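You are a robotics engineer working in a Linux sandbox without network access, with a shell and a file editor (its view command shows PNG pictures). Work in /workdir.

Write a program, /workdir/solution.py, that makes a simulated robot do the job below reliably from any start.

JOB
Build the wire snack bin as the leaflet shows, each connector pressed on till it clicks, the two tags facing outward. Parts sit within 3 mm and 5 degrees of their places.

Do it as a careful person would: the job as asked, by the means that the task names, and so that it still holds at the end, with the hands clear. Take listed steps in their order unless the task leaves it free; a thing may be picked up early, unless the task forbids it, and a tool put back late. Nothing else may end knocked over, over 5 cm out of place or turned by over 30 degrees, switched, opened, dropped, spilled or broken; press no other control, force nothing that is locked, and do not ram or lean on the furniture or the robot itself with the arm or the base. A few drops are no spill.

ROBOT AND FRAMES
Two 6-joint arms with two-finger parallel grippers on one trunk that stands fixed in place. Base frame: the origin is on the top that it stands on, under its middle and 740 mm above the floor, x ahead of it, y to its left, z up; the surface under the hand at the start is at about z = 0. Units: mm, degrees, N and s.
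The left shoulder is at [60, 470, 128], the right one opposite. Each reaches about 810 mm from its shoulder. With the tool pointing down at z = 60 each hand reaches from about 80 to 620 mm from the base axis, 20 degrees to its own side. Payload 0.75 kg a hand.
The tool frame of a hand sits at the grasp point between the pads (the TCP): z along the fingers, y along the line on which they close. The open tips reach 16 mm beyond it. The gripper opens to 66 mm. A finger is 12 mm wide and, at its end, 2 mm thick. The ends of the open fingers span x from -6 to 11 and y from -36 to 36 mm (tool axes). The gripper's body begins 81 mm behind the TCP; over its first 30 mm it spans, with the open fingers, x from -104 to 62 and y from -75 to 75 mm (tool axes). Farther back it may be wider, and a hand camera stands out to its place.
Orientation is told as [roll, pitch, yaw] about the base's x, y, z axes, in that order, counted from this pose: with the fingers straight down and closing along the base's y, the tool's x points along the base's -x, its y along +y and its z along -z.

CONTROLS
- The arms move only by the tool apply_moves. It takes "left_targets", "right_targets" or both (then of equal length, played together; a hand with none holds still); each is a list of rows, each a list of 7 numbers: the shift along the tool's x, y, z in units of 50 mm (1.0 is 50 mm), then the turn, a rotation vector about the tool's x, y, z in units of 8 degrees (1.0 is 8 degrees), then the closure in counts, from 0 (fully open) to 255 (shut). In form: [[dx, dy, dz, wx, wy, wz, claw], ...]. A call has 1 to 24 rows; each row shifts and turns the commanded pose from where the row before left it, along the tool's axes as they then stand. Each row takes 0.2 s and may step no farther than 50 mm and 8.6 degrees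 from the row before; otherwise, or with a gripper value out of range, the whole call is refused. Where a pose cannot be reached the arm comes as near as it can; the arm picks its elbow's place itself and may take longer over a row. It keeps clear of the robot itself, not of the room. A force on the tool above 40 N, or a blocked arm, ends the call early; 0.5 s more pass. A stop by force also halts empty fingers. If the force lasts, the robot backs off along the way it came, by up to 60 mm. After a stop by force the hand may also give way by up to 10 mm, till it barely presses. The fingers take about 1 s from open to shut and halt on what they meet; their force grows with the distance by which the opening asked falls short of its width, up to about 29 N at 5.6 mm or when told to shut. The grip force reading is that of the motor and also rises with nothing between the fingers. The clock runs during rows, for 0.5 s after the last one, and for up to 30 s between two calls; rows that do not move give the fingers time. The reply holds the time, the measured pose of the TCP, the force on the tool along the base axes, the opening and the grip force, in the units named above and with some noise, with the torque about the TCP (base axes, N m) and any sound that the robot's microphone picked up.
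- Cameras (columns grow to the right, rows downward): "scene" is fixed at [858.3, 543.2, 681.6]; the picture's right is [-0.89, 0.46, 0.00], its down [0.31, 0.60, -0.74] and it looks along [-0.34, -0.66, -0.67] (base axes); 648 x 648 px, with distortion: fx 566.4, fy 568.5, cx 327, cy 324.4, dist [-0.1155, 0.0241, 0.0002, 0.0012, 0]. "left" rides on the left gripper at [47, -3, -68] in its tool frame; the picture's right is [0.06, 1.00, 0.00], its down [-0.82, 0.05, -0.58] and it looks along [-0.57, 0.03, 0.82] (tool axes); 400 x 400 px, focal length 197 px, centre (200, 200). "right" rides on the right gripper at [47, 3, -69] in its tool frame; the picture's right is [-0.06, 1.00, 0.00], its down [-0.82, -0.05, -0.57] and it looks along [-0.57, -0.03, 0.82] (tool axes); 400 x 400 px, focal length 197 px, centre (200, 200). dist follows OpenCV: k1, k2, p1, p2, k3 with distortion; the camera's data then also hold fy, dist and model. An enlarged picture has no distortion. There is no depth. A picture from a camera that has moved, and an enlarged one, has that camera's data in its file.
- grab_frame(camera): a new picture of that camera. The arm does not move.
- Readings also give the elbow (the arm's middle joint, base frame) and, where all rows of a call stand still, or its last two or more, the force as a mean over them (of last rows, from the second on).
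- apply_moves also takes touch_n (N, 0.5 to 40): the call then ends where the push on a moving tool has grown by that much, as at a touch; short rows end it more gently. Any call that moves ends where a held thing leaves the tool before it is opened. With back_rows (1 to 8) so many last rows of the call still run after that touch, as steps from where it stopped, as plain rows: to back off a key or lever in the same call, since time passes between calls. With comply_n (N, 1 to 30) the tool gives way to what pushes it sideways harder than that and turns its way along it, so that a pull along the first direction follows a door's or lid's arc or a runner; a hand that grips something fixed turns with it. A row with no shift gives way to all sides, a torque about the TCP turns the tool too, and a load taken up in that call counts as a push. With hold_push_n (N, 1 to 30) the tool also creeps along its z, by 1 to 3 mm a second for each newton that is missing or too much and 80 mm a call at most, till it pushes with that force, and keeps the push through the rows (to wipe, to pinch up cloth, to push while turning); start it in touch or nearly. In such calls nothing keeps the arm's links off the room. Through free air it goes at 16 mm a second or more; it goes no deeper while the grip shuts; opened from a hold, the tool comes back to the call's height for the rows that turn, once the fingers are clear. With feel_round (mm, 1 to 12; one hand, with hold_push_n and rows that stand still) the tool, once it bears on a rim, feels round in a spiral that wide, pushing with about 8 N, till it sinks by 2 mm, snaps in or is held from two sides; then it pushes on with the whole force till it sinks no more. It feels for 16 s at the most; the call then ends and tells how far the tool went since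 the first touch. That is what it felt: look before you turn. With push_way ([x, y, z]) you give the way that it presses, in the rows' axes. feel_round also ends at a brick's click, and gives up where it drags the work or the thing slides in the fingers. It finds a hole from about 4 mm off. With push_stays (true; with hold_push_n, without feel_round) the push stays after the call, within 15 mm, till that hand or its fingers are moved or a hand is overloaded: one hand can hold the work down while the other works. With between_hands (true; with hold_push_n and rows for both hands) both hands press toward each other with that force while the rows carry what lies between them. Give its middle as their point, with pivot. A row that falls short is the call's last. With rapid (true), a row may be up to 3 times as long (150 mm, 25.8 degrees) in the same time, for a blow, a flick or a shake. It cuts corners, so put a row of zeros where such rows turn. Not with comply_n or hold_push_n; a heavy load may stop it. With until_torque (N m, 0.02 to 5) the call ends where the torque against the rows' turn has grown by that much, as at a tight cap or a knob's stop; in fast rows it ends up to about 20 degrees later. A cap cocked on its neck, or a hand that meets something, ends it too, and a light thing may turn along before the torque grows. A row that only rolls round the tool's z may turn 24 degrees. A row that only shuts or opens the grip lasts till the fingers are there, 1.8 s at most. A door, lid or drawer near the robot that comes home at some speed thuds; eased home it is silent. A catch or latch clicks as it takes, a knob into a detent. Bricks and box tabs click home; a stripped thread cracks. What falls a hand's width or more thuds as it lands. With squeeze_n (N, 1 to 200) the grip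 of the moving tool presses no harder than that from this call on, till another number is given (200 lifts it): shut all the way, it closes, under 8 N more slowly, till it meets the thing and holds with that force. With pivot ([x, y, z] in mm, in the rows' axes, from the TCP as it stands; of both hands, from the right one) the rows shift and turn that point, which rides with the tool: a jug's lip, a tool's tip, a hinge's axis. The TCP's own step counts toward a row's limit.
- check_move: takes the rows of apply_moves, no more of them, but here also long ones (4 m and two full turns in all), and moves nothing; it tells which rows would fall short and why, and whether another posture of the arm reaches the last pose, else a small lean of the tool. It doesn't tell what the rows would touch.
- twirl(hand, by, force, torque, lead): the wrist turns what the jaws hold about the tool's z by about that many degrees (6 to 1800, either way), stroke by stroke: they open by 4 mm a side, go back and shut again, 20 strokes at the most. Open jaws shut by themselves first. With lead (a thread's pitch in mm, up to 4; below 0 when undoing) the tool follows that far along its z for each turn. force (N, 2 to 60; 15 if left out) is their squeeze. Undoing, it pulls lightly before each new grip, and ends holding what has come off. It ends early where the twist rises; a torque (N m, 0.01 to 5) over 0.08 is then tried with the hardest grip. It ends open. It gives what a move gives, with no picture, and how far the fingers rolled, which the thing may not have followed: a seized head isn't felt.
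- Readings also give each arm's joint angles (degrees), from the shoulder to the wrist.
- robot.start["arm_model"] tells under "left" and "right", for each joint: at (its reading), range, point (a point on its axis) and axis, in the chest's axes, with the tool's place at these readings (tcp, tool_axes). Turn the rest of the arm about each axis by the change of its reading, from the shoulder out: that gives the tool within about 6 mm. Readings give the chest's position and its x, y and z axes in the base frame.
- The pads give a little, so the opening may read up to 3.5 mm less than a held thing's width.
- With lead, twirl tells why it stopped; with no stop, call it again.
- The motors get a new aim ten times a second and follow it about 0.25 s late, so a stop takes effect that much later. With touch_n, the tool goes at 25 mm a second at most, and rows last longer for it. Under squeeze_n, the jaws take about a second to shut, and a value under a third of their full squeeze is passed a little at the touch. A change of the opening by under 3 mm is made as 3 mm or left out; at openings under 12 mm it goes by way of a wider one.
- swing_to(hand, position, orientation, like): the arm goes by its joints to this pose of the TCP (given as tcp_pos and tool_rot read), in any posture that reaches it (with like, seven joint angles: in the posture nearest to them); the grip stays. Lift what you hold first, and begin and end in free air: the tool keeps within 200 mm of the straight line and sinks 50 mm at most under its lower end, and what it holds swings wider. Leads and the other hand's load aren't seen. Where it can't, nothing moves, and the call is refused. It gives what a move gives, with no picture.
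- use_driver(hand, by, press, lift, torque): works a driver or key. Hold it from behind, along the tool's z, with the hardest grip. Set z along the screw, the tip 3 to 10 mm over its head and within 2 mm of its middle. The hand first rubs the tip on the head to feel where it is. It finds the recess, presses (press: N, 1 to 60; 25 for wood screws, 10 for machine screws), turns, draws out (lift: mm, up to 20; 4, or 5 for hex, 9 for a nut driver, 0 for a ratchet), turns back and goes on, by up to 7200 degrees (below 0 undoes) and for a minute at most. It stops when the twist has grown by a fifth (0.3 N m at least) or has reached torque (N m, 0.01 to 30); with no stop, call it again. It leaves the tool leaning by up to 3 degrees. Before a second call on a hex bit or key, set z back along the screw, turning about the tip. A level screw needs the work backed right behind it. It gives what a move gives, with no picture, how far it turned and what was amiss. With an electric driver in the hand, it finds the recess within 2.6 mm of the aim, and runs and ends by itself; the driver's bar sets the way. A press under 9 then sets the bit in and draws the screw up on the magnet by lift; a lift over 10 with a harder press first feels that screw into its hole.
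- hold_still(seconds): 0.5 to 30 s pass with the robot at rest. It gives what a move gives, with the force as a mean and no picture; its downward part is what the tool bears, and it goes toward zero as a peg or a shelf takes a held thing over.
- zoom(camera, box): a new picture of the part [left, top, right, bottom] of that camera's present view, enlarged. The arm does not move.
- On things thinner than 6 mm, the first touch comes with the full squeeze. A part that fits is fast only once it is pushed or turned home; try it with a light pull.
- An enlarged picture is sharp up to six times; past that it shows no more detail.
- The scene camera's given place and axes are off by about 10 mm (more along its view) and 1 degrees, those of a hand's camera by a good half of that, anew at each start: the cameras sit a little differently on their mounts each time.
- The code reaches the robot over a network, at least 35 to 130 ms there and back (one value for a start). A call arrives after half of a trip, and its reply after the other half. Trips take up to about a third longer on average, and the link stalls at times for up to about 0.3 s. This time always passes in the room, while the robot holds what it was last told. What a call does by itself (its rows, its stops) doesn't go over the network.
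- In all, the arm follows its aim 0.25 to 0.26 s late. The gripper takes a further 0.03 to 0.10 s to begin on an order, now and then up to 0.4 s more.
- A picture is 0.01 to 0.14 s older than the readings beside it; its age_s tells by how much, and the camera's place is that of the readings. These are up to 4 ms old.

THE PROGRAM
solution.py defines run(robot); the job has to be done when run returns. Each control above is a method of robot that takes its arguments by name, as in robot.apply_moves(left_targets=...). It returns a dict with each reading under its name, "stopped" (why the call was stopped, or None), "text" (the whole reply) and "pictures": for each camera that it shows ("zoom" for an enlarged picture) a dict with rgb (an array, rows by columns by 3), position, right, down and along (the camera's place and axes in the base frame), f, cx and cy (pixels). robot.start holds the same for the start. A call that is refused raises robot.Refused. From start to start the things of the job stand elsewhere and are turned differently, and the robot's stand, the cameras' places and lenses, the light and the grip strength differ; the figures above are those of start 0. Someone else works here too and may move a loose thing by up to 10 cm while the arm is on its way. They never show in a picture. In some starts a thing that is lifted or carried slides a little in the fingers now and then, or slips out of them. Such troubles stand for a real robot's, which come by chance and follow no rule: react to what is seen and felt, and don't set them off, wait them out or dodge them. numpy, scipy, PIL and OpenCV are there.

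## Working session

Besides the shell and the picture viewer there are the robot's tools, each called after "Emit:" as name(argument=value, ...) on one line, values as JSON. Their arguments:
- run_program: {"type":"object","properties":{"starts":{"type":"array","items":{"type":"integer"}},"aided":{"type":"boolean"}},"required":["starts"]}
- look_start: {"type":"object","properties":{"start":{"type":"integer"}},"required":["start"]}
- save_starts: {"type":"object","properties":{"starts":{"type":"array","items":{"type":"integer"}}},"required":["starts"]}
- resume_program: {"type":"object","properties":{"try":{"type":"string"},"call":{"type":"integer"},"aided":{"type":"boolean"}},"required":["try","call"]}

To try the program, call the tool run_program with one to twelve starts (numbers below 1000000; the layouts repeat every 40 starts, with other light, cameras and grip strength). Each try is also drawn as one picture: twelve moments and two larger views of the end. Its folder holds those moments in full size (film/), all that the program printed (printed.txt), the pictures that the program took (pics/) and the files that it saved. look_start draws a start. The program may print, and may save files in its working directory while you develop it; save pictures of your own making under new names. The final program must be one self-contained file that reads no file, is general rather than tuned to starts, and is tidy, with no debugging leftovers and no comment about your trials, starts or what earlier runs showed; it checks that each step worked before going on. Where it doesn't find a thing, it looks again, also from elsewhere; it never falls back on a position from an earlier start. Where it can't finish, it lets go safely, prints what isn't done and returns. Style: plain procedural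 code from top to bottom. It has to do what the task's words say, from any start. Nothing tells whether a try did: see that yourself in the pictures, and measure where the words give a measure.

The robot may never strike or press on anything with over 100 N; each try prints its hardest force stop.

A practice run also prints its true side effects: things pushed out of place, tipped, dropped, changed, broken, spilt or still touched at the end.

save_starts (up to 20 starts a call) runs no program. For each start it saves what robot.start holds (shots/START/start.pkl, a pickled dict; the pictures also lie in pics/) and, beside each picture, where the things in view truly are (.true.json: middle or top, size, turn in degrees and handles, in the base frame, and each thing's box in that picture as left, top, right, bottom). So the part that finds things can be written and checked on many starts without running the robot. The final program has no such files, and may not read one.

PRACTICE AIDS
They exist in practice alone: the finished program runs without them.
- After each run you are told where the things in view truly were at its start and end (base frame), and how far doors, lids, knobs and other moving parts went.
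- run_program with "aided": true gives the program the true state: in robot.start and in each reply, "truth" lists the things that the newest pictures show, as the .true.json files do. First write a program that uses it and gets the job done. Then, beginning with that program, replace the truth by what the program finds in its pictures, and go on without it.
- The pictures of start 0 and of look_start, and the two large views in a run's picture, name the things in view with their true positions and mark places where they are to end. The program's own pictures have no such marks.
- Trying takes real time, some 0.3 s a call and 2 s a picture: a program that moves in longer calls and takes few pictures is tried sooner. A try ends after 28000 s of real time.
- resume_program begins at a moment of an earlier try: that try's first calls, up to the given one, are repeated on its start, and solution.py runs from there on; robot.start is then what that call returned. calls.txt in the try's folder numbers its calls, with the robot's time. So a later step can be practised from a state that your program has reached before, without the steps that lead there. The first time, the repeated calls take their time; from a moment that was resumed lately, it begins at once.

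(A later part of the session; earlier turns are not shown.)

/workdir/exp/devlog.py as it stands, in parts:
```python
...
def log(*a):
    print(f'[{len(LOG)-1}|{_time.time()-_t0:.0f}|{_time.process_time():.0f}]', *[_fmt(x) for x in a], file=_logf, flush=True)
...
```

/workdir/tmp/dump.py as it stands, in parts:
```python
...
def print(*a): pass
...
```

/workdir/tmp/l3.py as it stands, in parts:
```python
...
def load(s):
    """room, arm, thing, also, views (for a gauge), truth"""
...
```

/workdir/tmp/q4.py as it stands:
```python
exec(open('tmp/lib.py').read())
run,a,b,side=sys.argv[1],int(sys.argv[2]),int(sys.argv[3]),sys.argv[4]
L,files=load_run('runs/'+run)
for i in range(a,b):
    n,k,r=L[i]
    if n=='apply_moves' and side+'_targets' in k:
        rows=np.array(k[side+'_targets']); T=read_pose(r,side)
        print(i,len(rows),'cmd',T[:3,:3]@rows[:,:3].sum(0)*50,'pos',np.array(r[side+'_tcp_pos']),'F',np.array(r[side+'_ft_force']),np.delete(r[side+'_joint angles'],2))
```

```bash
cd /workdir && cat src/j_main.py exp/e13.py exp/devlog.py
```

```text
# ------------------------------------------------------------------ after a setback


def back_away(room, arm):
    """Takes the hand out of whatever it was doing: upward with a load, else along its fingers."""
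    if arm.held is not None and arm.width < EMPTY:
        forget(room, arm.held)
        arm.held = None
    if clearance(room, arm, arm.q, bulk(arm)) < 15:
        relax(room, arm)
        if arm.held is not None:
            glide(room, arm, shift(z=LIFT) @ arm.tool)
        else:
            let_go(room, arm, arm.opening or min(arm.width + 14, FULL_OPENING))


def set_aside(room, arm):
    """Lowers what the hand holds onto a free part of the table till it touches, and lets go."""
    thing, load = arm.held, bulk(arm)
    x, y, tilt = every(range(300, 580, 20), range(-460, 470, 20), (5, 25, 45))
    spots = np.c_[x, y, 0 * x]
    tools = tool_pose(spots, bearing(spots - SHOULDER[arm.side]), tilt)
    tools[:, 2, 3] = LIFT - (carry(tools, load[:, :3])[..., 2] - load[:, 3]).min(axis=1)
    q = joints_for(arm.side, tools)
    space = gaps(solids_of(others(room, thing)), np.c_[carry(tools, arm.grip[:3, 3])[:, :2], 0 * x + 10, 0 * x], 110, False)
    cost = posture_cost(q) + (110 - space) / 15 + np.abs(y) / 400 + room.chance.uniform(0, room.unrest, len(x))
    best = np.argsort(cost)[:min(np.isfinite(cost).sum(), 40)]
    park(room, other_arm(room, arm))
    travel(room, arm, q[best[np.argmin(cost[best] + crowding(clearance(room, arm, q[best], load) / 4))]])
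    ease_to(room, arm, shift(z=-LIFT - 15) @ arm.tool, -EZ, step=4, limit=4)
    let_go(room, arm, min(arm.width + 20, FULL_OPENING))
    forget(room, thing)


def find_again(room, thing, enough):
    """Looks for a big thing round its last place; gives how far it has moved."""
    known = thing.pose
    try:
        find_big(room, thing, bearing(known[:3, 0]) + np.arange(-60, 61, 2), known[:3, 3], (130, 130), enough)
    except Setback:
        move_thing(room, thing, known)
        raise
    return sum(apart(known, thing.pose))


def shows(room, views, thing):
    """Whether the views show a loose part where it was."""
    if thing.kind == "tag":
        return tag_scores(room, views, thing, thing.pose[None])[0] > 0.5
    known = thing.pose
    if thing.base is room.rack:
        locate(room, views, room.rack)
        shown, share = fit(room, views, [thing], [IN_RACK], (3, 2, 1.2))[0]
    else:
        shown, share = locate(room, views, thing, AT_REST[thing.kind])
    log("  there?", thing.kind, shown, share, brief(thing.pose))
    if not fits(thing, shown, share):
        thing.pose = known
    return fits(thing, shown, share)


def is_there(room, thing):
    """What the scene camera does not show gets a second look from close by."""
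    middle, half = thing.pose[:3, 3], SPAN[thing.kind]
    return (shows(room, [look(room, "scene", middle, half)], thing)
            or shows(room, views_of(room, go_and_see(room, thing), middle, half), thing))


def park_both(room):
    for arm in sorted(room.arms.values(), key=lambda arm: arm.held is not None):
        park(room, arm)


def look_over(room):
    """Checks the parts on the bin that no connector locks yet."""
    locks = [part.pose[:3, 3] for part in room.things if part.clicked]
    parts = [part for part in room.things if part.seat
             and (part.kind == "tag" or all(length(lock - part.pose[:3, 3]) > 90 for lock in locks))]
    park_both(room)
    check_seated(room, parts, room.arms["left"], 170)


def take_stock(room):
    """Clears the view, and finds out where everything is now."""
    for arm in sorted(room.arms.values(), key=lambda arm: arm.held is not None):
        back_away(room, arm)
    park_both(room)
    if find_again(room, room.floor, 0.65) > 12:
        room.floor_placed = False
    if any(thing.base is room.rack for thing in room.things):
        find_again(room, room.rack, 0.62)
    find_again(room, things_of(room, "board")[0], 0.2)
    for arm in room.arms.values():
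        if arm.held is not None and room.unrest > 2:
            set_aside(room, arm)
    look_over(room)
    for thing in list(room.things):
        if thing.kind in PARTS and thing.seat is None and holder_of(room, thing) is None and not is_there(room, thing):
            forget(room, thing)
    find_parts(room)


# ------------------------------------------------------------------ the job


def place_floor(room):
    """Settles where the bin is built and which side is its front."""
    goal, flip = place_for_floor(room)
    if sum(apart(goal, room.floor.pose)) > 1:
        slide_floor(room, goal)
        find_again(room, room.floor, 0.65)
    room.floor.pose = room.floor.pose @ flip
    board = things_of(room, "board")[0].pose[:3, 3]
    room.seats = sorted(room.seats, key=lambda seat: (seat.stage, -length(carry(room.floor.pose, seat.place[:3, 3]) - board)))
    room.floor_placed = True


def open_seats(room):
    parts = [part_on(room, seat) for seat in room.seats]
    return [seat for seat, part in zip(room.seats, parts) if part is None or (part.kind == "connector" and not part.clicked)]


def choose_part(room, seat):
    """The part in a hand, else the one that is easiest to pick up; a fallen grid goes before those in the rack."""
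    spare = [thing for thing in things_of(room, seat.kind) if thing.word == seat.word and not thing.clicked
             and (thing.seat is None or thing.kind == "connector")]
    for arm in room.arms.values():
        if any(arm.held is thing for thing in spare):
            return arm.held
        if arm.held is not None:
            set_aside(room, arm)
    if not spare:
        raise Setback(f"a {seat.kind} is not to be found")
    return min(spare, key=lambda thing: 10 * (thing.base is room.rack)
               + best_hold(room, grasps_for(room, seat.kind), [thing.pose], LIFT, [thing])[0])


def fill(room, seat):
    """A connector that will not click after several presses is taken off and set on anew."""
    part = part_on(room, seat)
    if part is None or part.presses >= 3:
        part = part or choose_part(room, seat)
        part.presses = 0
        bring(room, part, seat)
    if seat.kind == "connector":
        part.presses += 1
        press_home(room, part)


def prepare(room):
    room.things, room.margin = [], 45.0
    survey(room)
    checkpoint(room, "surveyed")
    calibrate(room)
    room.margin = 22.0
    find_parts(room)
    room.prepared = True
    checkpoint(room, "calibrated")


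def build(room):
    """Fills the open seats in the leaflet's order; one that gives much trouble is put off within its step."""
    if not room.floor_placed:
        place_floor(room)
    while open_seats(room):
        due = [seat for seat in open_seats(room) if seat.stage == open_seats(room)[0].stage]
        seat = due[-1 if room.unrest > 3.5 else 0]
        fill(room, seat)
        room.unrest, room.failed = 0.0, []
        if all(later.stage > seat.stage for later in open_seats(room)):
            look_over(room)
        checkpoint(room, seat.kind)


def finish(room):
    """Leaves the hands empty and clear."""
    for arm in sorted(room.arms.values(), key=lambda arm: arm.held is not None):
        try:
            back_away(room, arm)
            if arm.held is not None:
                set_aside(room, arm)
            park(room, arm)
        except Setback as setback:
            print(f"The {arm.side} hand could not be put away: {setback}.")


def work(room):
    """Goes on after each setback, choosing its grasps more freely, till the bin stands or nothing helps."""
    for attempt in range(40):
        try:
            if not room.prepared:
                prepare(room)
            elif attempt:
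                take_stock(room)
            return build(room)
        except Setback as setback:
            log("SETBACK", setback)
            print(f"Setback: {setback}.")
            room.unrest += 0.6
            checkpoint(room, "setback")
            if room.unrest > 5.5:
                return

def run(robot):
    try:
        room = restored(robot) if SAVED else new_room(Logged(robot))
        if SAVED and room.unrest: take_stock(room)
        work(room)
        finish(room)
        log("END", [(s.kind, s.word) for s in open_seats(room)])
    except Exception:
        log(_tb.format_exc())
    finally:
        save_log()

# ---- development logging
import pickle, time as _time, os as _os, traceback as _tb, base64 as _b64
LOG = []
_logf = open('log.txt', 'w')
_t0 = _time.time()
def _fmt(x):
    if isinstance(x, np.ndarray): return np.round(x, 1).tolist() if x.dtype.kind == 'f' else x.tolist()
    if isinstance(x, (float, np.floating)): return round(float(x), 2)
    if isinstance(x, (list, tuple)): return [_fmt(y) for y in x]
    return x
def log(*a):
    print(f'[{len(LOG)-1}|{_time.time()-_t0:.0f}|{_time.process_time():.0f}]', *[_fmt(x) for x in a], file=_logf, flush=True)
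def brief(T):
    return np.round(np.r_[T[:3, 3], Rotation.from_matrix(T[:3, :3]).as_euler('xyz', degrees=True)], 1)
class Logged:
    def __init__(self, robot):
        self.r = robot; self.start = robot.start; self.Refused = robot.Refused
        LOG.append(('start', {}, self.strip(robot.start)))
    def strip(self, r):
        d = {k: v for k, v in r.items() if k not in ('pictures', 'text')}
        d['text'] = ''
        d['pictures'] = {c: {k: v for k, v in p.items() if k != 'rgb'} for c, p in r.get('pictures', {}).items()}
        return d
    def __getattr__(self, name):
        f = getattr(self.r, name)
        def call(**k):
            try: r = f(**k)
            except self.Refused as e:
                log('REFUSED', name, str(e)); raise
            LOG.append((name, k, self.strip(r)))
            if name not in ('zoom', 'grab_frame'):
                x = [l for l in r['text'].split('\n') if l and not l.startswith(('time', 'left_', 'right_', 'chest', 'hardest press', 'left joints allow', 'right joints allow'))]
                if x: log('  TEXT', name, x)
            return r
        return call
def save_log():
    pickle.dump(LOG, open('log.pkl', 'wb'))
def checkpoint(room, name=''):
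    """Saves the room, so that a try can be resumed from here."""
    d = {k: v for k, v in vars(room).items() if k not in ('robot', 'lenses', 'grasps')}
    shapes = [t.shape for t in room.things]
    for t in room.things: t.shape = None
    pickle.dump(d, open(f'room_{len(LOG)-1:04d}.pkl', 'wb'))
    for t, s in zip(room.things, shapes): t.shape = s
    log('CHECKPOINT', name)
def true_of(thing):
    """The truth nearest to a thing, from the newest picture (aided runs only)."""
    for l in LOG[::-1]:
        if l[2].get('truth') and l[2]['pictures']:
            ts = [t for t in l[2]['truth'] if thing.kind in t['name']]
            if not ts: return None
            t = min(ts, key=lambda t: np.linalg.norm(t['centre'] - thing.pose[:3, 3]))
            return ['off', thing.pose[:3, 3] - t['centre'], 'yaw', bearing(thing.pose[:3, 0]), t['yaw'], 'tilt', np.degrees(np.arccos(min(1, thing.pose[2, 2]))), t['tilt']]
def restored(robot):
    import zlib
    room = SimpleNamespace(**pickle.loads(zlib.decompress(_b64.b64decode(SAVED))))
    room.robot, room.grasps = Logged(robot), {}; room.failed = getattr(room, "failed", [])
    for t in room.things: t.shape = SHAPES[t.kind]
    room.lenses = {c: room.robot.grab_frame(camera=c)['pictures'][c] for c in ('scene', 'left', 'right')}
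    LOG[0][2]['pictures'] = {c: {k: v for k, v in p.items() if k != 'rgb'} for c, p in room.lenses.items()}
    checkpoint(room, 'calibrated (restored)')
    return room
```

```bash
cd /workdir && grep -h leant runs/027_*/log.txt | cut -c1-200 | head; grep -n "SETBACK\|FORGET" runs/027_start8/log.txt | cut -c1-160 | head -20; cat tmp/ctx.sh; cat tmp/lib.py | head -60
```

```text
437:[805|1476|113] SETBACK the connector does not go onto its seat
459:[824|1510|117] SETBACK a grid does not sit right
482:[855|1556|122] FORGET connector [380.3, 159.8, 32.1, -6.0, 11.7, -77.8]
487:[859|1563|123] FORGET grid [560.7, -113.4, 11.5, -78.0, 16.9, -39.4]
488:[859|1563|123] SETBACK the grid is not where it should be
605:[962|1774|180] SETBACK a grid is not to be found
683:[1035|1935|216] SETBACK a grid is not to be found
761:[1107|2104|254] SETBACK a grid is not to be found
839:[1183|2280|291] SETBACK a grid is not to be found
917:[1251|2420|326] SETBACK a grid is not to be found
995:[1323|2567|359] SETBACK a grid is not to be found
1073:[1393|2701|393] SETBACK a grid is not to be found
#!/bin/bash
# usage: ctx.sh RUNDIR FROM TO [width]: log lines between those call numbers
awk -F'[][|]' -v a=$2 -v b=$3 '/^\[/{n=$2} n>=a && n<=b' runs/$1/log.txt | grep -v -e 'connector?' -e 'hardest press of base' | sed -E 's/^\[([0-9]+)\|[0-9]+\|[0-9]+\]/\1/; s/, /,/g; s/travel (left|right) ([0-9]+) spare ([-0-9.]+) goal \[[^]]*\]/travel \1 \2 \3/' | cut -c1-${4:-200}
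import pickle,sys,glob,json,time,os
sys.path.insert(0,'/workdir/tmp'); from mont import mont
for _f in sorted(glob.glob('/workdir/src/*.py')): exec(compile(open(_f).read(),_f,'exec'))
np.set_printoptions(precision=1,suppress=True,linewidth=200)
def brief(T): return np.round(np.r_[T[:3,3],Rotation.from_matrix(T[:3,:3]).as_euler('xyz',degrees=True)],1)
def _fmt(x):
    if isinstance(x, np.ndarray): return np.round(x, 1).tolist() if x.dtype.kind == 'f' else x.tolist()
    if isinstance(x, (float, np.floating)): return round(float(x), 2)
    if isinstance(x, (list, tuple)): return [_fmt(y) for y in x]
    return x
QUIET=[False]
def log(*a):
    if not QUIET[0]: print(*[_fmt(x) for x in a])
def load_pic(f):
    j=json.load(open(f[:-4]+'.json')); j['rgb']=cv2.imread(f)[:,:,::-1].copy(); return j
def load_run(run):
    L=pickle.load(open(run+'/log.pkl','rb'))
    files=sorted(glob.glob(run+'/pics/*.png'),key=lambda f:int(f.split('/')[-1].split('_')[0]))
    idx=[i for i,l in enumerate(L) if i and l[2]['pictures']]
    return L,dict(zip(idx,files[len(files)-len(idx):]))
def fake_room(start):
    room=SimpleNamespace(robot=None,arms={s:new_arm(start,s) for s in SIDES},clicks=0,things=[],scene_pose=camera_pose(start['pictures']['scene']),white={},chance=np.random.default_rng(0),margin=22,lenses=start['pictures'])
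    take_in(room,start); return room
def grep_log(t):
    pass
def draw(room,view,things,k=1,all_marks=False):
    im=cv2.resize(np.clip(view.rgb[:,:,::-1],0,255).astype(np.uint8),None,fx=k,fy=k,interpolation=cv2.INTER_CUBIC)
    solids=solids_of(others(room,*things)+list(things),True)
    for t in things:
        m=moved_marks(t.pose,marks_of(room,t,things)); m=m[visible(view,m,solids)]
        for a,b in zip(project(view,m[:,AT]-m[:,ALONG])[0],project(view,m[:,AT]+m[:,ALONG])[0]):
            cv2.line(im,tuple((((a+.5)*k-.5)*16).astype(int)),tuple((((b+.5)*k-.5)*16).astype(int)),(0,255,0),1,cv2.LINE_AA,4)
    return im
import warnings; warnings.simplefilter('ignore')
def true_of(t): return ''
def checkpoint(room,name=''): pass
class Replay:
    class Refused(Exception): pass
    def __init__(s,run,at):
        s.L,s.files=load_run(run); s.at=at; s.start=s.L[0][2]
        for l in open(run+'/log.txt'):
            if '  TEXT ' in l: s.L[int(l[1:l.index('|')])][2]['text']=l
        for c in s.start['pictures']: s.start['pictures'][c]['rgb']=np.zeros((648 if c=='scene' else 400,)*2+(3,),np.uint8)
    def __getattr__(s,name):
        def call(**k):
            if s.at+1>=len(s.L) or s.L[s.at+1][0]!=name: raise EOFError(f'{s.at+1}: {name}')
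            s.at+=1; r=s.L[s.at][2]
            for c in r['pictures']: r['pictures'][c]['rgb']=cv2.imread(s.files[s.at])[:,:,::-1].copy()
            return r
        return call
def room_at(run,n):
    """The room of the last checkpoint up to call n, with a replaying robot."""
    run='runs/'+run; f=[f for f in sorted(glob.glob(run+'/room_*.pkl')) if int(f[-8:-4])<=n][-1]
    room=SimpleNamespace(**pickle.load(open(f,'rb'))); room.robot=Replay(run,int(f[-8:-4])); room.lenses=room.robot.start['pictures']; room.grasps={}; room.failed=getattr(room,"failed",[])
    for t in room.things: t.shape=SHAPES[t.kind]
    return room
def views_at(room,first,last):
    """Replays the readings up to these calls and gives their pictures as views."""
    R=room.robot; out=[]
    for i in range(R.at+1,last+1):
```

```bash
cd /workdir && grep -n "floor place" runs/027_*/log.txt | cut -c1-220; grep -n "SETBACK\|FORGET" runs/027_start10/log.txt | cut -c1-160 | head -30
```

```text
runs/027_start0/log.txt:116:[74|427|73] floor place 5.51 [0.0, 0.0, 0.0, 0.0, 0.0, 0.0] [526.6, -84.3, -0.0, 0.0, -0.1, -111.1]
runs/027_start1/log.txt:119:[74|410|72] floor place 7.63 [-14.9, 2.0, -0.0, -0.0, 0.0, 0.0] [493.2, -4.0, -0.0, -0.0, -0.1, -172.5]
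runs/027_start10/log.txt:116:[69|422|74] floor place 7.52 [-20.1, 30.0, 0.0, 0.0, 0.0, -12.0] [508.7, 115.0, 0.0, 0.0, -0.1, -169.5]
runs/027_start11/log.txt:102:[64|303|44] floor place 6.96 [34.4, -10.7, -0.1, -0.0, 0.0, -0.0] [442.3, 63.1, -0.1, 0.1, 0.1, -16.4]
runs/027_start12/log.txt:101:[66|325|43] floor place 7.8 [35.9, 3.6, -0.0, -0.0, 0.0, -12.0] [485.3, 132.1, -0.1, 0.1, 0.1, -51.4]
runs/027_start13/log.txt:122:[70|400|65] floor place 6.88 [41.2, 18.2, 0.0, 0.0, 0.0, 0.0] [449.6, 63.7, -0.1, 0.1, -0.0, -23.8]
runs/027_start2/log.txt:101:[67|320|44] floor place 7.58 [25.7, 15.5, -0.0, -0.0, 0.0, 0.0] [465.0, 28.3, -0.1, -0.0, -0.0, 149.0]
runs/027_start3/log.txt:103:[67|328|43] floor place 17.46 [5.8, -39.6, -0.0, 0.0, -0.0, 12.0] [524.4, 147.8, -0.0, -0.1, -0.1, -176.3]
runs/027_start4/log.txt:137:[73|415|73] floor place 0.5 [0.0, 0.0, 0.0, 0.0, -0.0, 0.0] [442.7, 184.5, -0.1, -0.0, -0.0, 177.1]
runs/027_start5/log.txt:102:[67|302|41] floor place 4.63 [0.0, 0.0, 0.0, 0.0, -0.0, -0.0] [518.2, 66.8, -0.1, 0.0, 0.1, -92.2]
runs/027_start8/log.txt:100:[66|300|43] floor place 10.34 [-19.9, 30.1, 0.0, 0.0, 0.0, -0.0] [538.4, 76.0, 0.1, 0.1, -0.0, -89.8]
runs/027_start9/log.txt:179:[89|502|103] floor place 5.78 [0.0, 0.0, 0.0, -0.0, 0.0, -0.0] [473.5, 11.5, -0.1, -0.1, -0.1, -172.6]
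369:[596|1175|107] SETBACK the fingers do not have the grid as they should
552:[925|1591|132] FORGET connector [663.2, 286.9, 29.2, 16.5, -25.0, 117.9]
553:[925|1591|132] SETBACK the connector is not where it should be
646:[1081|1802|151] SETBACK no grasp brings the connector to its place
657:[1091|1817|154] SETBACK no grasp brings the connector to its place
668:[1101|1832|156] SETBACK no grasp brings the connector to its place
679:[1113|1849|158] SETBACK no grasp brings the connector to its place
690:[1124|1865|160] SETBACK no grasp brings the connector to its place
700:[1134|1880|163] FORGET connector [588.3, 117.4, 51.0, 108.0, -38.2, 178.1]
701:[1134|1880|163] SETBACK the connector is not where it should be
713:[1145|1911|172] SETBACK no grasp brings the connector to its place
724:[1156|1928|174] SETBACK no grasp brings the connector to its place
733:[1168|1951|176] FORGET connector [458.6, 32.3, 34.6, -106.1, -25.6, 5.6]
762:[1177|1995|193] SETBACK the connector is not where it should be
```

```bash
cd /workdir && tmp/ctx.sh 027_start8 690 860 230 | grep -v "flips\|vantage" | tail -90
```

```text
697   twist 0 9.05
703   twist 3 5.27
709   twist -3 4.93
713   twist -6 5.5
718   twist 6 5.54
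722   seen floor 1176 0.61 [535.6,73.6,0.3,-0.4,-0.1,-90.9] ['off',[-5.4,4.6,-9.7],'yaw',-90.86,87.0,'tilt',0.45,0]
722   trials 1 [[32.5,155,0.71]] grip change [0.3,0.0,0.0,0.1,0.5,8.5] [[0.0,0.0,0.1],[4.7,-2.0,1.6],[1.5,-0.5,-0.8]]
722   seen connector 155 0.71 [475.9,76.2,127.6,0.3,0.6,-87.2] ['off',[-3.1,4.2,-0.4],'yaw',-87.15,83.0,'tilt',0.64,2]
722   lowered [-0.1,0.3,11.2] 4.66
730   seen floor 1193 0.82 [538.3,73.8,0.2,-0.1,-0.1,-91.8] ['off',[-2.7,4.8,-9.8],'yaw',-91.8,87.0,'tilt',0.14,0]
730   trials 1 [[40.5,141,0.79]] grip change [-0.1,-0.1,0.2,0.4,-0.2,1.8] [[0.0,0.0,0.1],[5.1,-2.2,0.9],[1.6,-0.1,-0.5]]
730   seen connector 141 0.79 [475.6,76.1,137.9,0.3,-0.3,-90.0] ['off',[-3.4,4.1,-0.1],'yaw',-89.98,78.0,'tilt',0.37,2]
743   twist 0 9.44
748   twist 3 9.11
754   twist -3 9.17
759   twist -6 5.61
762   twist 6 7.7
766   seen floor 1186 0.7 [537.9,73.8,0.5,0.3,0.2,-91.4] ['off',[-3.1,4.8,-9.5],'yaw',-91.41,87.0,'tilt',0.37,0]
766   trials 2 [[26.0,140,0.69],[20.0,140,0.69]] grip change [-0.0,0.1,0.3,0.8,1.0,0.4] [[-0.0,0.1,0.0],[5.1,10.7,4.0],[0.2,-0.0,-1.9]]
766   seen connector 140 0.69 [476.6,76.5,129.5,1.0,0.8,-97.7] ['off',[-3.4,4.5,-0.5],'yaw',-97.71,70.0,'tilt',1.23,1]
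766   lowered [-1.9,1.8,13.1] 6.4
773   seen floor 1165 0.81 [538.2,74.0,0.2,-0.0,-0.1,-91.7] ['off',[-2.8,5.0,-9.8],'yaw',-91.74,87.0,'tilt',0.07,0]
773   trials 1 [[35.0,142,0.75]] grip change [-0.3,-0.1,-0.1,0.4,0.1,1.2] [[0.0,-0.0,0.1],[4.6,-3.2,1.1],[1.2,0.8,-0.0]]
773   seen connector 142 0.75 [475.3,74.8,137.6,0.7,0.2,-89.9] ['off',[-2.7,4.8,-0.4],'yaw',-89.88,77.0,'tilt',0.75,2]
781   twist 0 9.17
785   twist 3 9.77
791   twist -3 8.98
797   twist -6 6.17
800   twist 6 7.97
804   seen floor 1139 0.68 [538.4,73.6,0.4,0.2,0.0,-91.5] ['off',[-2.6,4.6,-9.6],'yaw',-91.54,87.0,'tilt',0.23,0]
804   trials 2 [[21.5,141,0.65],[10.0,148,0.61]] grip change [0.2,0.1,0.3,0.6,0.2,0.3] [[0.0,0.0,0.0],[-0.3,3.8,2.2],[1.2,-0.4,-1.3]]
804   seen connector 141 0.65 [475.5,75.6,129.9,0.5,-0.0,-97.7] ['off',[-2.5,4.6,-0.1],'yaw',-97.73,69.0,'tilt',0.46,2]
804   lowered [-0.3,0.4,13.9] 6.2
805 SETBACK the connector does not go onto its seat
805 CHECKPOINT setback
807 travel right 1 23.97 [350.0,-500.0,290.0,-180.0,40.0,-112.0]
809 travel left 1 12.58 [350.0,500.0,290.0,180.0,40.0,112.0]
812 search floor scene [[490,0.86,[538.3,73.6,0.6,-91.9]],[206,0.59,[538.3,96.1,-0.5,-91.8]],[134,0.49,[537.1,50.9,-1.2,-91.8]]]
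813 search board scene [[38,0.61,[511.4,363.1,0.9,-2.1]],[2,0.19,[592.4,292.5,-0.0,0.2]],[2,0.16,[514.0,283.5,0.1,3.6]]]
816   seen floor 1504 0.8 [537.5,74.9,-0.3,-0.2,0.1,-91.8] ['off',[-3.5,5.9,-10.3],'yaw',-91.83,87.0,'tilt',0.27,0]
816   seated grid 146 0.8 [1.3,-0.0,-0.4] 0.24 ['off',[-2.7,5.8,-1.6],'yaw',-91.89,88.0,'tilt',0.33,0]
816   seated grid 125 0.91 [1.0,-0.0,-0.4] 0.18 ['off',[-3.7,6.2,-1.2],'yaw',-91.87,87.0,'tilt',0.35,180]
816   seated grid 242 0.9 [-0.0,0.0,-0.8] 0.12 ['off',[-2.0,5.8,-2.1],'yaw',-1.8,-174.0,'tilt',0.34,90]
816   seated grid 89 0.75 [-2.0,1.6,-2.4] 0.63 ['off',[-1.5,9.6,-3.1],'yaw',-1.88,177.0,'tilt',0.95,178]
816   seated grid 144 0.83 [0.4,0.0,-0.4] 0.32 ['off',[-5.0,5.8,-0.7],'yaw',-1.86,177.0,'tilt',0.26,180]
816   seated grid 182 0.92 [-0.1,0.1,-0.4] 0.11 ['off',[-2.5,5.9,-1.3],'yaw',-91.94,-178.0,'tilt',0.27,90]
816   seated grid 133 0.86 [2.3,-0.3,-1.0] 1.01 ['off',[-3.8,3.3,-1.4],'yaw',-92.15,-93.0,'tilt',1.2,180]
816 travel right 1 6.36 [517.4,-46.6,181.6,-138.5,1.5,-32.1]
820   seen floor 1498 0.87 [538.1,73.4,-0.3,0.0,-0.0,-91.9] ['off',[-2.9,4.4,-10.3],'yaw',-91.87,87.0,'tilt',0.04,0]
820   seated grid 160 0.83 [-1.8,0.1,-3.4] 0.8 ['off',[-2.7,8.2,-3.6],'yaw',-1.87,177.0,'tilt',0.72,178]
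820 travel right 1 3.19 [546.5,-77.7,188.6,-131.7,-7.2,-11.0]
824   seen floor 1498 0.9 [538.2,73.4,0.3,-0.0,-0.0,-92.0] ['off',[-2.8,4.4,-9.7],'yaw',-91.99,87.0,'tilt',0.06,0]
824   seated grid 184 0.7 [-1.8,-0.3,-3.4] 0.78 ['off',[-3.0,8.2,-2.9],'yaw',-1.77,177.0,'tilt',0.7,178]
824 SETBACK a grid does not sit right
824 CHECKPOINT setback
824 travel right 2 26.53 [350.0,-500.0,290.0,-180.0,40.0,-112.0]
828 search floor scene [[609,0.97,[538.7,73.8,1.3,-91.9]],[257,0.64,[537.9,52.0,1.0,-91.7]],[229,0.65,[538.9,96.3,0.4,-91.8]]]
829 search board scene [[35,0.59,[511.5,363.1,0.8,-2.1]],[3,0.21,[592.5,293.0,0.2,0.5]],[2,0.19,[514.2,285.3,-0.3,4.5]]]
832   seen floor 1426 0.89 [537.0,76.1,-0.2,-0.3,0.3,-91.8] ['off',[-4.0,7.1,-10.2],'yaw',-91.8,87.0,'tilt',0.41,0]
832   seated grid 145 0.81 [1.3,-0.1,-0.3] 0.14 ['off',[-3.0,6.7,-1.6],'yaw',-91.78,88.0,'tilt',0.42,0]
832   seated grid 124 0.89 [1.3,-0.1,-0.3] 0.22 ['off',[-4.1,6.6,-1.2],'yaw',-91.85,87.0,'tilt',0.4,180]
832   seated grid 236 0.89 [0.1,0.1,-0.9] 0.01 ['off',[-2.2,6.3,-2.3],'yaw',-1.8,-174.0,'tilt',0.35,90]
832   seated grid 142 0.86 [0.3,0.1,-0.5] 0.58 ['off',[-5.3,5.9,-1.0],'yaw',-1.96,177.0,'tilt',0.46,180]
832   seated grid 179 0.9 [-0.0,0.1,-0.3] 0.1 ['off',[-2.7,5.9,-1.2],'yaw',-91.91,-178.0,'tilt',0.33,90]
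832   seated grid 132 0.89 [1.6,-0.3,-0.7] 1.07 ['off',[-4.3,4.5,-0.9],'yaw',-92.12,-93.0,'tilt',1.28,180]
833   there? grid 11 1.0 [538.1,78.1,59.7,-0.3,-0.1,-1.8]
833 travel right 1 17.48 [458.8,-90.2,130.7,105.1,-21.3,163.2]
837   there? grid 144 0.78 [539.6,74.0,61.7,1.0,0.4,-1.8]
838   there? connector 48 0.98 [473.2,406.6,18.4,-1.4,3.4,-40.8]
839   there? connector 48 1.0 [613.2,401.3,16.9,-4.0,3.3,-28.2]
840   there? connector 62 0.92 [485.9,294.3,20.0,7.5,3.9,133.5]
841   there? connector 59 0.85 [550.5,294.0,19.1,3.5,9.9,-74.8]
842   there? connector 57 0.95 [635.3,345.4,18.1,0.8,-0.5,-126.2]
844 travel right 1 16.71 [350.0,-500.0,290.0,-180.0,40.0,-112.0]
846 travel left 2 12.0 [380.0,160.0,58.1,180.0,5.0,135.9]
855 FORGET connector [380.3,159.8,32.1,-6.0,11.7,-77.8]
855 travel left 2 8.57 [547.8,273.0,142.4,-101.3,-44.9,171.8]
859 grid? [[-9.89,40,0.5,[560.7,-113.4,11.5,-78.0,16.9,-39.4]],[-20.2,52,0.21,[562.4,-68.6,31.5,-103.8,22.5,-112.8]],[-22.2,77,0.31,[533.5,-65.3,26.4,73.6,-17.0,173.9]]]
859   inspected grid False [560.7,-113.4,11.5,-78.0,16.9,-39.4] ['off',[24.7,-57.4,-51.5],'yaw',-39.37,-174.0,'tilt',78.53,90]
859 FORGET grid [560.7,-113.4,11.5,-78.0,16.9,-39.4]
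859 SETBACK the grid is not where it should be
859 CHECKPOINT setback
859 travel left 1 13.01 [350.0,500.0,290.0,180.0,40.0,112.0]
```

```bash
cd /workdir && cat > tmp/tr.py <<'E'
import pickle,sys,numpy as np
np.set_printoptions(precision=1,suppress=True,linewidth=200)
L=pickle.load(open('runs/'+sys.argv[1]+'/log.pkl','rb'))
for n in map(int,sys.argv[2:]):
    l=[l for l in L[:n+1] if l[2].get('truth') and 'scene' in l[2]['pictures'] or (l[2].get('truth') and l[1].get('camera')=='scene')][-1]
    ts=l[2]['truth']; fl=[t for t in ts if 'floor' in t['name']][0]
    a=np.radians(fl['yaw']); R=np.array([[np.cos(a),-np.sin(a),0],[np.sin(a),np.cos(a),0],[0,0,1]])
    print(n, fl['centre'], fl['yaw'])
    for t in ts:
        p=(np.array(t['centre'])-fl['centre']*np.array([1,1,0]))@R
        if np.abs(p[:2]).max()<150: print('  ',t['name'],p,t['yaw'],t['tilt'])
E
python3 tmp/tr.py 027_start8 680 816; tmp/ctx.sh 027_start8 0 700 200 | grep "lowered\|seated\|STEP" | cut -c1-170 | tail -50
```

```text
680 [541.0, 71.0, 10.0] 90.0
   wire bin floor [ 0.  0. 10.] 90.0 0
   wire grid [62. 65. 63.] -90.0 178
   wire grid [-62.  63.  63.] -168.0 90
   wire grid [125.   1.  63.] -180.0 180
   wire grid [ 0.  0. 63.] -180.0 180
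   wire grid [-125.   -0.   63.] -168.0 90
   wire grid [ 63. -62.  63.] 90.0 180
   wire grid [-62. -62.  63.] 90.0 0
816 [541.0, 69.0, 10.0] 87.0
   wire bin floor [ 0.  0. 10.] 87.0 0
   wire grid [61.8 63.3 63. ] -93.0 180
   wire grid [-63.3  61.8  63. ] -178.0 90
   wire grid [125.1   0.6  63. ] 177.0 180
   wire grid [-2.  -0.1 63. ] 177.0 178
   wire grid [-125.1   -1.5   63. ] -174.0 90
   wire grid [ 62.3 -61.8  63. ] 87.0 180
   wire grid [-62.8 -63.4  63. ] 88.0 0
91 STEP pick grid right
106 STEP hand over grid right
134 STEP fit grid left
162   lowered [-0.1,-1.2,0.0] 0.42
169   seated grid 245 0.99 [0.3,-0.3,-0.3] 0.44 ['off',[-2.5,6.0,-0.2],'yaw',-89.14,90.0,'tilt',0.28,0]
172 STEP pick grid right
189 STEP hand over grid right
216 STEP fit grid left
244   lowered [0.1,0.0,-0.7] 0.2
251   seated grid 239 0.97 [-0.0,0.1,-0.7] 0.18 ['off',[-3.6,5.9,-1.4],'yaw',-88.91,90.0,'tilt',0.3,180]
260   seated grid 342 0.91 [0.3,0.0,-0.7] 0.15 ['off',[-2.9,5.6,-2.3],'yaw',-88.96,90.0,'tilt',0.17,0]
260   seated grid 363 0.92 [0.4,0.1,-0.7] 0.09 ['off',[-3.8,5.5,-2.1],'yaw',-89.03,90.0,'tilt',0.2,180]
260 STEP pick grid right
274 STEP fit grid right
303   lowered [-0.2,-0.1,-0.7] 0.22
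310   seated grid 316 0.99 [-0.0,-0.1,-0.6] 0.16 ['off',[-2.4,4.9,-0.3],'yaw',0.89,-90.0,'tilt',0.13,90]
312 STEP pick grid right
326 STEP hand over grid right
350 STEP fit grid left
382   lowered [-0.2,-0.3,-0.6] 0.21
389   seated grid 161 0.98 [0.0,0.1,-0.6] 0.22 ['off',[-3.3,5.6,-0.2],'yaw',1.11,-180.0,'tilt',0.28,180]
391 STEP pick grid right
407 STEP hand over grid right
430 STEP fit grid left
468   lowered [0.2,0.0,0.1] 0.18
475   seated grid 189 0.99 [0.1,0.0,-0.1] 0.13 ['off',[-4.8,4.9,0.0],'yaw',0.85,-180.0,'tilt',0.16,180]
484   seated grid 273 0.88 [0.5,0.0,-0.7] 0.1 ['off',[-2.0,5.1,-2.3],'yaw',-89.25,90.0,'tilt',0.09,0]
484   seated grid 253 0.93 [0.4,0.1,-0.4] 0.33 ['off',[-3.4,5.0,-2.2],'yaw',-89.21,90.0,'tilt',0.32,180]
484   seated grid 382 0.91 [0.2,0.1,-1.0] 0.19 ['off',[-1.7,4.9,-2.6],'yaw',0.73,-169.0,'tilt',0.13,90]
484   seated grid 238 0.8 [0.2,-0.1,-0.6] 0.23 ['off',[-3.3,4.9,-2.4],'yaw',0.88,-180.0,'tilt',0.06,180]
484   seated grid 279 0.89 [-0.1,0.1,-0.4] 0.28 ['off',[-3.8,4.2,-2.1],'yaw',0.96,-180.0,'tilt',0.17,180]
484 STEP pick grid right
504 STEP hand over grid right
530 STEP fit grid left
555   lowered [-0.2,-0.0,-0.7] 0.33
562   seated grid 246 0.93 [-0.1,-0.1,-0.8] 0.1 ['off',[-1.9,4.5,-0.2],'yaw',-89.23,0.0,'tilt',0.29,90]
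564 STEP pick grid right
587 STEP hand over grid right
613 STEP fit grid left
645   lowered [0.2,0.8,-0.9] 0.51
652   seated grid 174 0.9 [0.2,-1.7,-0.9] 2.12 ['off',[-3.2,4.7,-1.0],'yaw',-89.66,-90.0,'tilt',2.04,178]
661   seated grid 272 0.9 [0.7,0.1,-0.8] 0.12 ['off',[-2.2,4.9,-2.3],'yaw',-89.28,90.0,'tilt',0.1,0]
661   seated grid 258 0.93 [0.4,0.2,-0.6] 0.37 ['off',[-3.8,5.2,-2.1],'yaw',-89.1,90.0,'tilt',0.37,180]
661   seated grid 347 0.93 [0.2,0.0,-0.9] 0.18 ['off',[-1.8,5.0,-2.5],'yaw',0.76,-168.0,'tilt',0.22,90]
661   seated grid 174 0.84 [0.1,-0.1,-0.7] 0.21 ['off',[-3.8,5.1,-2.2],'yaw',0.99,-180.0,'tilt',0.11,180]
661   seated grid 234 0.88 [-0.1,0.3,-0.6] 0.19 ['off',[-4.2,5.2,-1.9],'yaw',0.99,-180.0,'tilt',0.1,180]
661   seated grid 286 0.88 [-0.4,0.0,-0.4] 0.12 ['off',[-2.3,4.2,-1.9],'yaw',-89.27,-168.0,'tilt',0.09,90]
661   seated grid 244 0.88 [0.4,-1.9,-0.4] 2.11 ['off',[-3.9,4.4,-1.8],'yaw',-89.23,-90.0,'tilt',2.12,178]
664 STEP pick connector left
677 STEP fit connector left
```

```bash
cd /workdir && for r in runs/02[4-7]_*; do grep -A3 "lowered" $r/log.txt | grep "seated grid" | awk -v r=$r '{a=$9; if (a+0>0.8) print r, $0}' | cut -c1-150; done; grep -h -A3 "lowered" runs/02[4-7]_*/log.txt | grep -c "seated grid"; tmp/ctx.sh 027_start8 587 652 260 | grep "plan\|seen grid\|twist\|trials"
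```

```text
runs/025_start11 [483|787|55]   seated grid 188 0.88 [-0.2, -2.3, -0.9] 2.16 ['off', [2.0, 2.4, -0.6], 'yaw', -17.14, 163.0, 'tilt', 2.27, 178]
runs/026_start12 [610|980|67]   seated grid 129 0.89 [0.1, -1.1, -0.9] 1.64 ['off', [2.0, -2.5, -1.3], 'yaw', -49.03, 131.0, 'tilt', 1.35, 180]
runs/026_start15 [121|273|36]   seated grid 199 0.97 [0.3, 1.4, -0.2] 2.26 ['off', [0.2, -3.6, -0.4], 'yaw', -167.1, 103.0, 'tilt', 2.04, 90]
runs/026_start15 [260|477|45]   seated grid 349 0.97 [-1.1, 0.4, -0.9] 1.54 ['off', [1.4, -4.5, -0.4], 'yaw', -77.15, -167.0, 'tilt', 1.52, 90]
runs/026_start2 [438|706|63]   seated grid 307 0.94 [2.0, 0.4, -0.9] 2.27 ['off', [2.2, 0.1, 0.7], 'yaw', -121.72, -33.0, 'tilt', 2.1, 90]
runs/026_start2 [625|979|72]   seated grid 257 0.97 [0.2, 2.0, -0.4] 2.23 ['off', [1.7, 1.7, -0.2], 'yaw', 147.67, -33.0, 'tilt', 2.02, 178]
runs/026_start4 [259|479|44]   seated grid 313 0.97 [2.1, 0.0, -0.6] 2.19 ['off', [2.1, -1.2, -0.9], 'yaw', -92.94, 178.0, 'tilt', 2.07, 90]
runs/026_start7 [175|338|41]   seated grid 214 0.93 [0.3, -1.4, -1.3] 2.04 ['off', [3.7, 0.7, -1.4], 'yaw', -162.05, -73.0, 'tilt', 1.94, 90]
runs/027_start1 [291|704|86]   seated grid 281 0.98 [2.1, -0.2, -0.5] 2.07 ['off', [2.6, -0.5, 0.1], 'yaw', -82.49, 98.0, 'tilt', 2.01, 2]
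runs/027_start10 [143|528|79]   seated grid 190 0.96 [0.1, 1.8, -1.3] 2.13 ['off', [1.4, 0.7, -1.2], 'yaw', -168.31, -79.0, 'tilt', 2.01, 90]
runs/027_start10 [489|1027|100]   seated grid 213 0.95 [-1.8, 0.2, -0.7] 2.01 ['off', [1.4, -0.2, -0.3], 'yaw', -78.33, 102.0, 'tilt', 1.89, 2]
runs/027_start2 [164|468|49]   seated grid 213 0.92 [0.5, 2.0, -0.9] 2.23 ['off', [3.9, 3.0, -1.5], 'yaw', 148.96, 58.0, 'tilt', 2.24, 90]
runs/027_start2 [245|578|53]   seated grid 274 0.91 [0.1, -1.5, -1.4] 1.39 ['off', [2.7, 1.6, -0.8], 'yaw', 149.16, -121.0, 'tilt', 1.81, 90]
runs/027_start8 [652|1221|95]   seated grid 174 0.9 [0.2, -1.7, -0.9] 2.12 ['off', [-3.2, 4.7, -1.0], 'yaw', -89.66, -90.0, 'tilt', 2.04, 178]
162
587 plan grid cost 2.97 of 8 [['right',109,[7.5,9.7,56.0,90.0,0.0,-34.0]],['left',293,[9.5,0.0,-49.3,0.0,-15.0,180.0]],[474.6,138.4,63.0,179.9,-0.3,-89.3]]
593   trials 2 [[82.2,324,0.96],[9.0,320,0.73]] grip change [1.2,-5.2,0.1,0.1,-0.1,-0.2] [[0.0,0.0,0.0],[2.3,-2.2,-4.3],[0.8,-0.6,-0.5]]
593   seen grid 324 0.96 [443.9,-2.2,290.9,137.0,-51.4,-53.6] ['off',[-2.1,3.8,-0.1],'yaw',-53.61,-54.0,'tilt',117.13,117]
598   trials 1 [[86.3,341,0.95]] grip change [-1.0,-0.0,0.4,-0.2,0.1,0.0] [[0.0,0.0,0.0],[3.4,-4.1,-4.1],[1.2,-0.2,0.7],[0.5,0.1,-0.8]]
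598   seen grid 341 0.95 [443.0,-2.4,291.3,136.9,-51.4,-53.6] ['off',[-2.0,3.6,-0.7],'yaw',-53.6,-54.0,'tilt',117.07,117]
613 plan grid cost 1.06 of 8 [['left',293,[9.5,0.0,-48.8,0.0,-15.0,180.0]],[474.6,138.4,63.0,179.9,-0.3,-89.3]]
619   trials 1 [[42.4,178,0.94]] grip change [1.8,-0.3,-0.4,0.0,0.3,-0.4] [[-0.0,-0.0,0.0],[6.0,-1.8,0.0],[1.0,1.0,0.7]]
619   seen grid 178 0.94 [445.4,154.6,111.1,-179.6,-0.6,-88.7] ['off',[-3.6,3.6,-0.9],'yaw',-88.72,-89.0,'tilt',179.33,179]
629   trials 10 [[26.8,136,0.9],[19.5,135,0.89],[-12.1,143,0.71]] grip change [-0.1,-0.0,-0.2,0.0,0.1,-0.0] [[0.0,0.0,0.1],[5.0,-4.0,1.6],[1.9,0.4,0.5]]
629   seen grid 136 0.9 [474.0,138.1,84.3,179.9,-0.3,-89.2] ['off',[-3.0,4.1,-0.7],'yaw',-89.23,-90.0,'tilt',179.73,180]
642   twist 0 -0.01
645   trials 1 [[32.5,135,0.94]] grip change [-0.0,0.4,-0.1,-0.7,-0.1,0.0] [[0.0,-0.0,0.1],[4.7,-4.4,1.5],[1.7,0.7,0.5]]
645   seen grid 135 0.94 [475.2,137.4,62.0,179.5,-0.2,-89.1] ['off',[-3.8,4.4,-1.0],'yaw',-89.12,-90.0,'tilt',179.44,179]
```

```bash
cd /workdir && python3 tmp/q4.py 027_start8 636 652 left | cut -c1-220; grep -h "twist" runs/02[67]_*/log.txt | awk '{print $3}' | sort | uniq -c
```

```text
636 2 cmd [-1.2 -1.4 -6.9] pos [477.5 121.4 125.1] F [ 0.4 -1.2  1.8] [ 35.7  31.5  65.3  12.   72.6 -58. ]
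637 2 cmd [-0.4 -0.7 -3.2] pos [476.8 120.5 122.2] F [-1.8  0.8 -0.3] [ 35.9  31.6  65.6  11.8  72.4 -58. ]
638 2 cmd [ 1.2  1.3 -2.9] pos [477.1 120.9 120.3] F [ 1.2 -0.2  1.7] [ 35.7  31.8  65.8  12.1  72.2 -58.2]
639 2 cmd [-0.7 -1.1 -2.6] pos [477.2 121.2 117.5] F [-3.2  1.  -0.7] [ 35.7  31.9  66.   12.   71.9 -58.3]
640 2 cmd [-0.2 -0.8 -0.3] pos [477.5 120.7 114.7] F [ 1.4 -1.3  1.2] [ 35.8  32.   66.4  12.1  71.2 -58.4]
641 2 cmd [-0.3 -0.1 -0.9] pos [477.5 120.7 114.5] F [0.8 0.5 1.3] [ 35.8  32.   66.5  12.1  71.1 -58.4]
642 2 cmd [-0.3 -0.   0.2] pos [478.1 120.4 112.4] F [2.2 0.5 4.2] [ 35.8  32.   66.8  12.   70.5 -58.4]
646 2 cmd [2.8 1.  5.9] pos [477.9 120.5 112.5] F [-0.6 -0.7 -2. ] [ 35.8  32.   66.9  12.   70.5 -58.4]
647 4 cmd [0. 0. 0.] pos [477.8 120.8 112.8] F [ 0.  -0.1 -1.9] [ 35.8  31.9  66.9  11.8  70.6 -58.3]
648 2 cmd [ 1.1  5.3 28.3] pos [476.9 124.8 133.4] F [-0.6 -1.7 -1.6] [ 35.5  30.5  65.4  11.8  73.4 -58.3]
649 3 cmd [-0.  7. 26.] pos [477.9 132.  158.1] F [ 0.6 -0.2 -3.1] [ 34.7  29.4  62.5  11.7  77.4 -58.2]
      8 -3
      6 -6
    314 0
     10 3
      6 6
```

```bash
cd /workdir && for r in 025_start11 026_start12 026_start15 026_start2 026_start4 026_start7 027_start1 027_start10 027_start2; do echo $r; grep "seated grid\|twist\|SETBACK" runs/$r/log.txt | awk '/seated grid/{ if ($9+0>1.2) print $1,"lean",$6,$7,$8,$9} /twist/{ if ($4+0>1) print $1,$2,$3,$4} /SETBACK/{print}' | sed -E 's/^\[([0-9]+)\|[0-9]+\|[0-9]+\]/\1/' | head -12 | cut -c1-60 | paste -sd';' ; done
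```

```text
025_start11
483 lean [-0.2, -2.3, -0.9] 2.16
026_start12
128 twist 0 6.11;610 lean [0.1, -1.1, -0.9] 1.64;907 SETBACK the connector does not sit right;1099 SETBACK there is no room for the right arm;1111 SETBACK there is no room for the right arm;1123 SETBACK there is no room for the right arm;1135 SETBACK there is no room for the right arm;1203 SETBACK a tag is not to be found;1239 SETBACK a tag is not to be found;1271 SETBACK a tag is not to be found;1312 SETBACK a tag is not to be found;1351 SETBACK a tag is not to be found
026_start15
121 lean [0.3, 1.4, -0.2] 2.26;260 lean [-1.1, 0.4, -0.9] 1.54;791 SETBACK the connector is not where it should be
026_start2
294 twist 0 2.14;342 twist 0 15.04;354 twist 0 15.73;438 lean [2.0, 0.4, -0.9] 2.27;444 lean [2.0, 0.5, -0.7] 2.19;520 twist 0 1.08;625 lean [0.2, 2.0, -0.4] 2.23;631 lean [0.0, 2.0, -0.6] 2.3;666 SETBACK the connector is not where it should be;671 lean [-0.0, 2.0, -0.6] 2.33;1274 SETBACK the tag is not where it should be;1370 twist 0 12.69
026_start4
259 lean [2.1, 0.0, -0.6] 2.19;345 twist 0 19.01;384 lean [2.3, -0.1, -1.0] 2.2;585 SETBACK the left arm was stopped: stopped in row 4 (left;711 twist 0 2.0;955 SETBACK the tag is not where it should be;963 SETBACK the tag is not where it should be;971 SETBACK the tag is not where it should be;979 SETBACK the tag is not where it should be;987 SETBACK the tag is not where it should be;995 SETBACK the tag is not where it should be;1003 SETBACK the tag is not where it should be
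026_start7
175 lean [0.3, -1.4, -1.3] 2.04;181 lean [0.2, -1.5, -1.0] 2.02;543 lean [-1.7, 0.4, -0.8] 2.16;659 twist 0 7.1;665 twist 3 5.49;669 twist -3 5.45;675 twist -6 5.92;681 twist 6 4.54;684 SETBACK the floor is not where it should be;725 twist 0 1.51;1081 twist 0 8.33;1147 twist 0 17.19
027_start1
291 lean [2.1, -0.2, -0.5] 2.07;436 lean [2.1, -0.1, -0.4] 2.2;691 SETBACK the connector is not where it should be
027_start10
143 lean [0.1, 1.8, -1.3] 2.13;289 twist 0 15.32;294 twist 0 15.29;489 lean [-1.8, 0.2, -0.7] 2.01;498 lean [-1.9, -0.1, -0.9] 1.91;596 SETBACK the fingers do not have the grid as they should;925 SETBACK the connector is not where it should be;1081 SETBACK no grasp brings the connector to its place;1091 SETBACK no grasp brings the connector to its place;1101 SETBACK no grasp brings the connector to its place;1113 SETBACK no grasp brings the connector to its place;1124 SETBACK no grasp brings the connector to its place
027_start2
147 twist 0 20.2;164 lean [0.5, 2.0, -0.9] 2.23;245 lean [0.1, -1.5, -1.4] 1.39;253 lean [0.3, -1.6, -1.0] 1.72;393 twist 0 12.85;667 twist 0 9.37;675 twist 3 5.06;680 twist -3 5.17;684 twist -6 5.64;688 twist 6 5.67;877 SETBACK the connector is not where it should be;1348 twist 0 1.65
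```

```bash
cd /workdir && grep "connector?" runs/027_start10/log.txt | awk '$5+0>0.68 && $4+0>30' | cut -c1-120; tmp/ctx.sh 027_start10 918 927 200 | cut -c1-200; tmp/ctx.sh 027_start10 1075 1082 200; tmp/ctx.sh 027_start10 1160 1180 200 | grep -v flips
```

```text
[62|184|23] connector? 0.61 95 0.82 [483.4, 460.3, 14.5, 18.4, 9.9, 152.5]
[62|184|23] connector? 0.81 58 0.9 [566.2, 403.2, 19.5, 2.7, -1.3, -14.9]
[62|185|24] connector? 0.61 73 0.7 [653.6, 432.0, 19.0, 0.4, 2.7, -156.0]
[62|186|24] connector? 0.68 69 0.94 [494.6, 285.9, 19.0, -1.8, 0.3, -27.6]
[62|186|24] connector? 0.65 56 0.73 [659.9, 288.9, 24.5, 25.3, -16.0, 97.8]
[69|368|54] connector? 0.78 76 0.89 [569.1, 321.0, 15.0, 0.6, -1.6, -38.5]
[937|1613|142] connector? 0.55 53 0.77 [576.5, 87.9, 20.0, -91.0, 1.8, 11.5]
[1141|1900|171] connector? 0.38 40 0.72 [457.1, 63.5, 22.5, -92.8, 8.4, 13.3]
[1170|1977|193] connector? 0.56 61 0.77 [660.5, 289.2, 26.5, 0.2, 30.3, -29.4]
918   push 17 [2.5,-0.8,16.4] [0.6,0.4,-1.0]
919   TEXT apply_moves ['heard: snap']
919   push 20 [2.4,-1.8,22.0] [-0.3,0.5,-0.7]
921 CHECKPOINT connector
921   vantage 158 2.63 2.63
921 travel left 1 8.47 [543.4,356.8,135.3,137.4,7.8,91.5]
925    flips [[-26.39,130,0.48],[-61.42,144,0.29],[-34.7,141,0.43],[-84.5,195,0.28]]
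925   inspected connector False [663.2,286.9,29.2,16.5,-25.0,117.9] ['off',[1.2,0.9,10.2],'yaw',117.86,-34.0,'tilt',29.69,0]
925 FORGET connector [663.2,286.9,29.2,16.5,-25.0,117.9]
925 SETBACK the connector is not where it should be
925 CHECKPOINT setback
925 travel left 1 38.0 [350.0,500.0,290.0,180.0,40.0,112.0]
1075   TEXT apply_moves ['heard: snap']
1075   push 17 [0.5,-0.9,15.4] [-0.2,-0.3,0.3]
1077 CHECKPOINT connector
1077   vantage 14 2.6 2.35
1077 travel left 2 3.0 [486.0,110.5,151.4,143.6,-22.0,76.5]
1081    flips [[-15.26,103,0.55],[-23.38,98,0.46],[-19.21,79,0.46],[-24.43,76,0.38]]
1081   inspected connector True [575.6,91.0,26.3,-93.1,2.4,13.2] ['off',[56.6,36.0,-89.7],'yaw',13.16,11.0,'tilt',93.09,0]
1081 plan connector cost inf of 108 [[618.1,203.7,122.6,0.0,0.0,-168.6]]
1081 SETBACK no grasp brings the connector to its place
1081 CHECKPOINT setback
1081 travel left 2 8.36 [350.0,500.0,290.0,180.0,40.0,112.0]
1160 search board scene [[26,0.52,[538.2,359.2,2.3,1.3]],[3,0.2,[543.1,283.1,0.1,8.0]],[6,0.25,[535.8,412.9,0.4,1.3]]]
1163   there? connector 37 0.03 [461.8,31.9,33.4,-106.1,-25.4,5.5]
1163   vantage 29 2.65 2.64
1163 travel left 2 13.19 [477.4,75.3,176.5,162.4,-14.6,-11.5]
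1168   there? connector 127 0.44 [467.4,37.2,30.8,-98.5,-23.8,4.3]
1168 FORGET connector [458.6,32.3,34.6,-106.1,-25.6,5.6]
1170   vantage 152 2.59 2.59
1170 travel left 2 4.81 [642.8,413.7,102.9,132.2,16.0,40.8]
1173   inspected connector True [662.0,296.0,30.0,-3.5,27.5,-60.7] ['off',[-0.0,10.0,11.0],'yaw',-60.66,-34.0,'tilt',27.68,0]
1173 plan connector cost 7.76 of 111 [[662.0,296.0,30.0,-3.5,27.5,-60.7],['left',5,[-6.4,-4.2,9.4,-180.0,50.0,-147.0]],[618.5,203.3,123.5,0.2,0.1,-78.5]]
1173 STEP pick connector left
1173 travel left 1 5.06 [637.7,297.3,81.5,167.0,24.2,145.1]
1177   seen connector 172 0.44 [661.6,287.2,25.2,-2.8,25.9,-56.1] ['off',[-0.4,1.2,6.2],'yaw',-56.12,-34.0,'tilt',26.08,0]
1177 SETBACK the connector is not where it should be
1177 CHECKPOINT setback
1177 travel left 2 8.14 [350.0,500.0,290.0,180.0,40.0,112.0]
```

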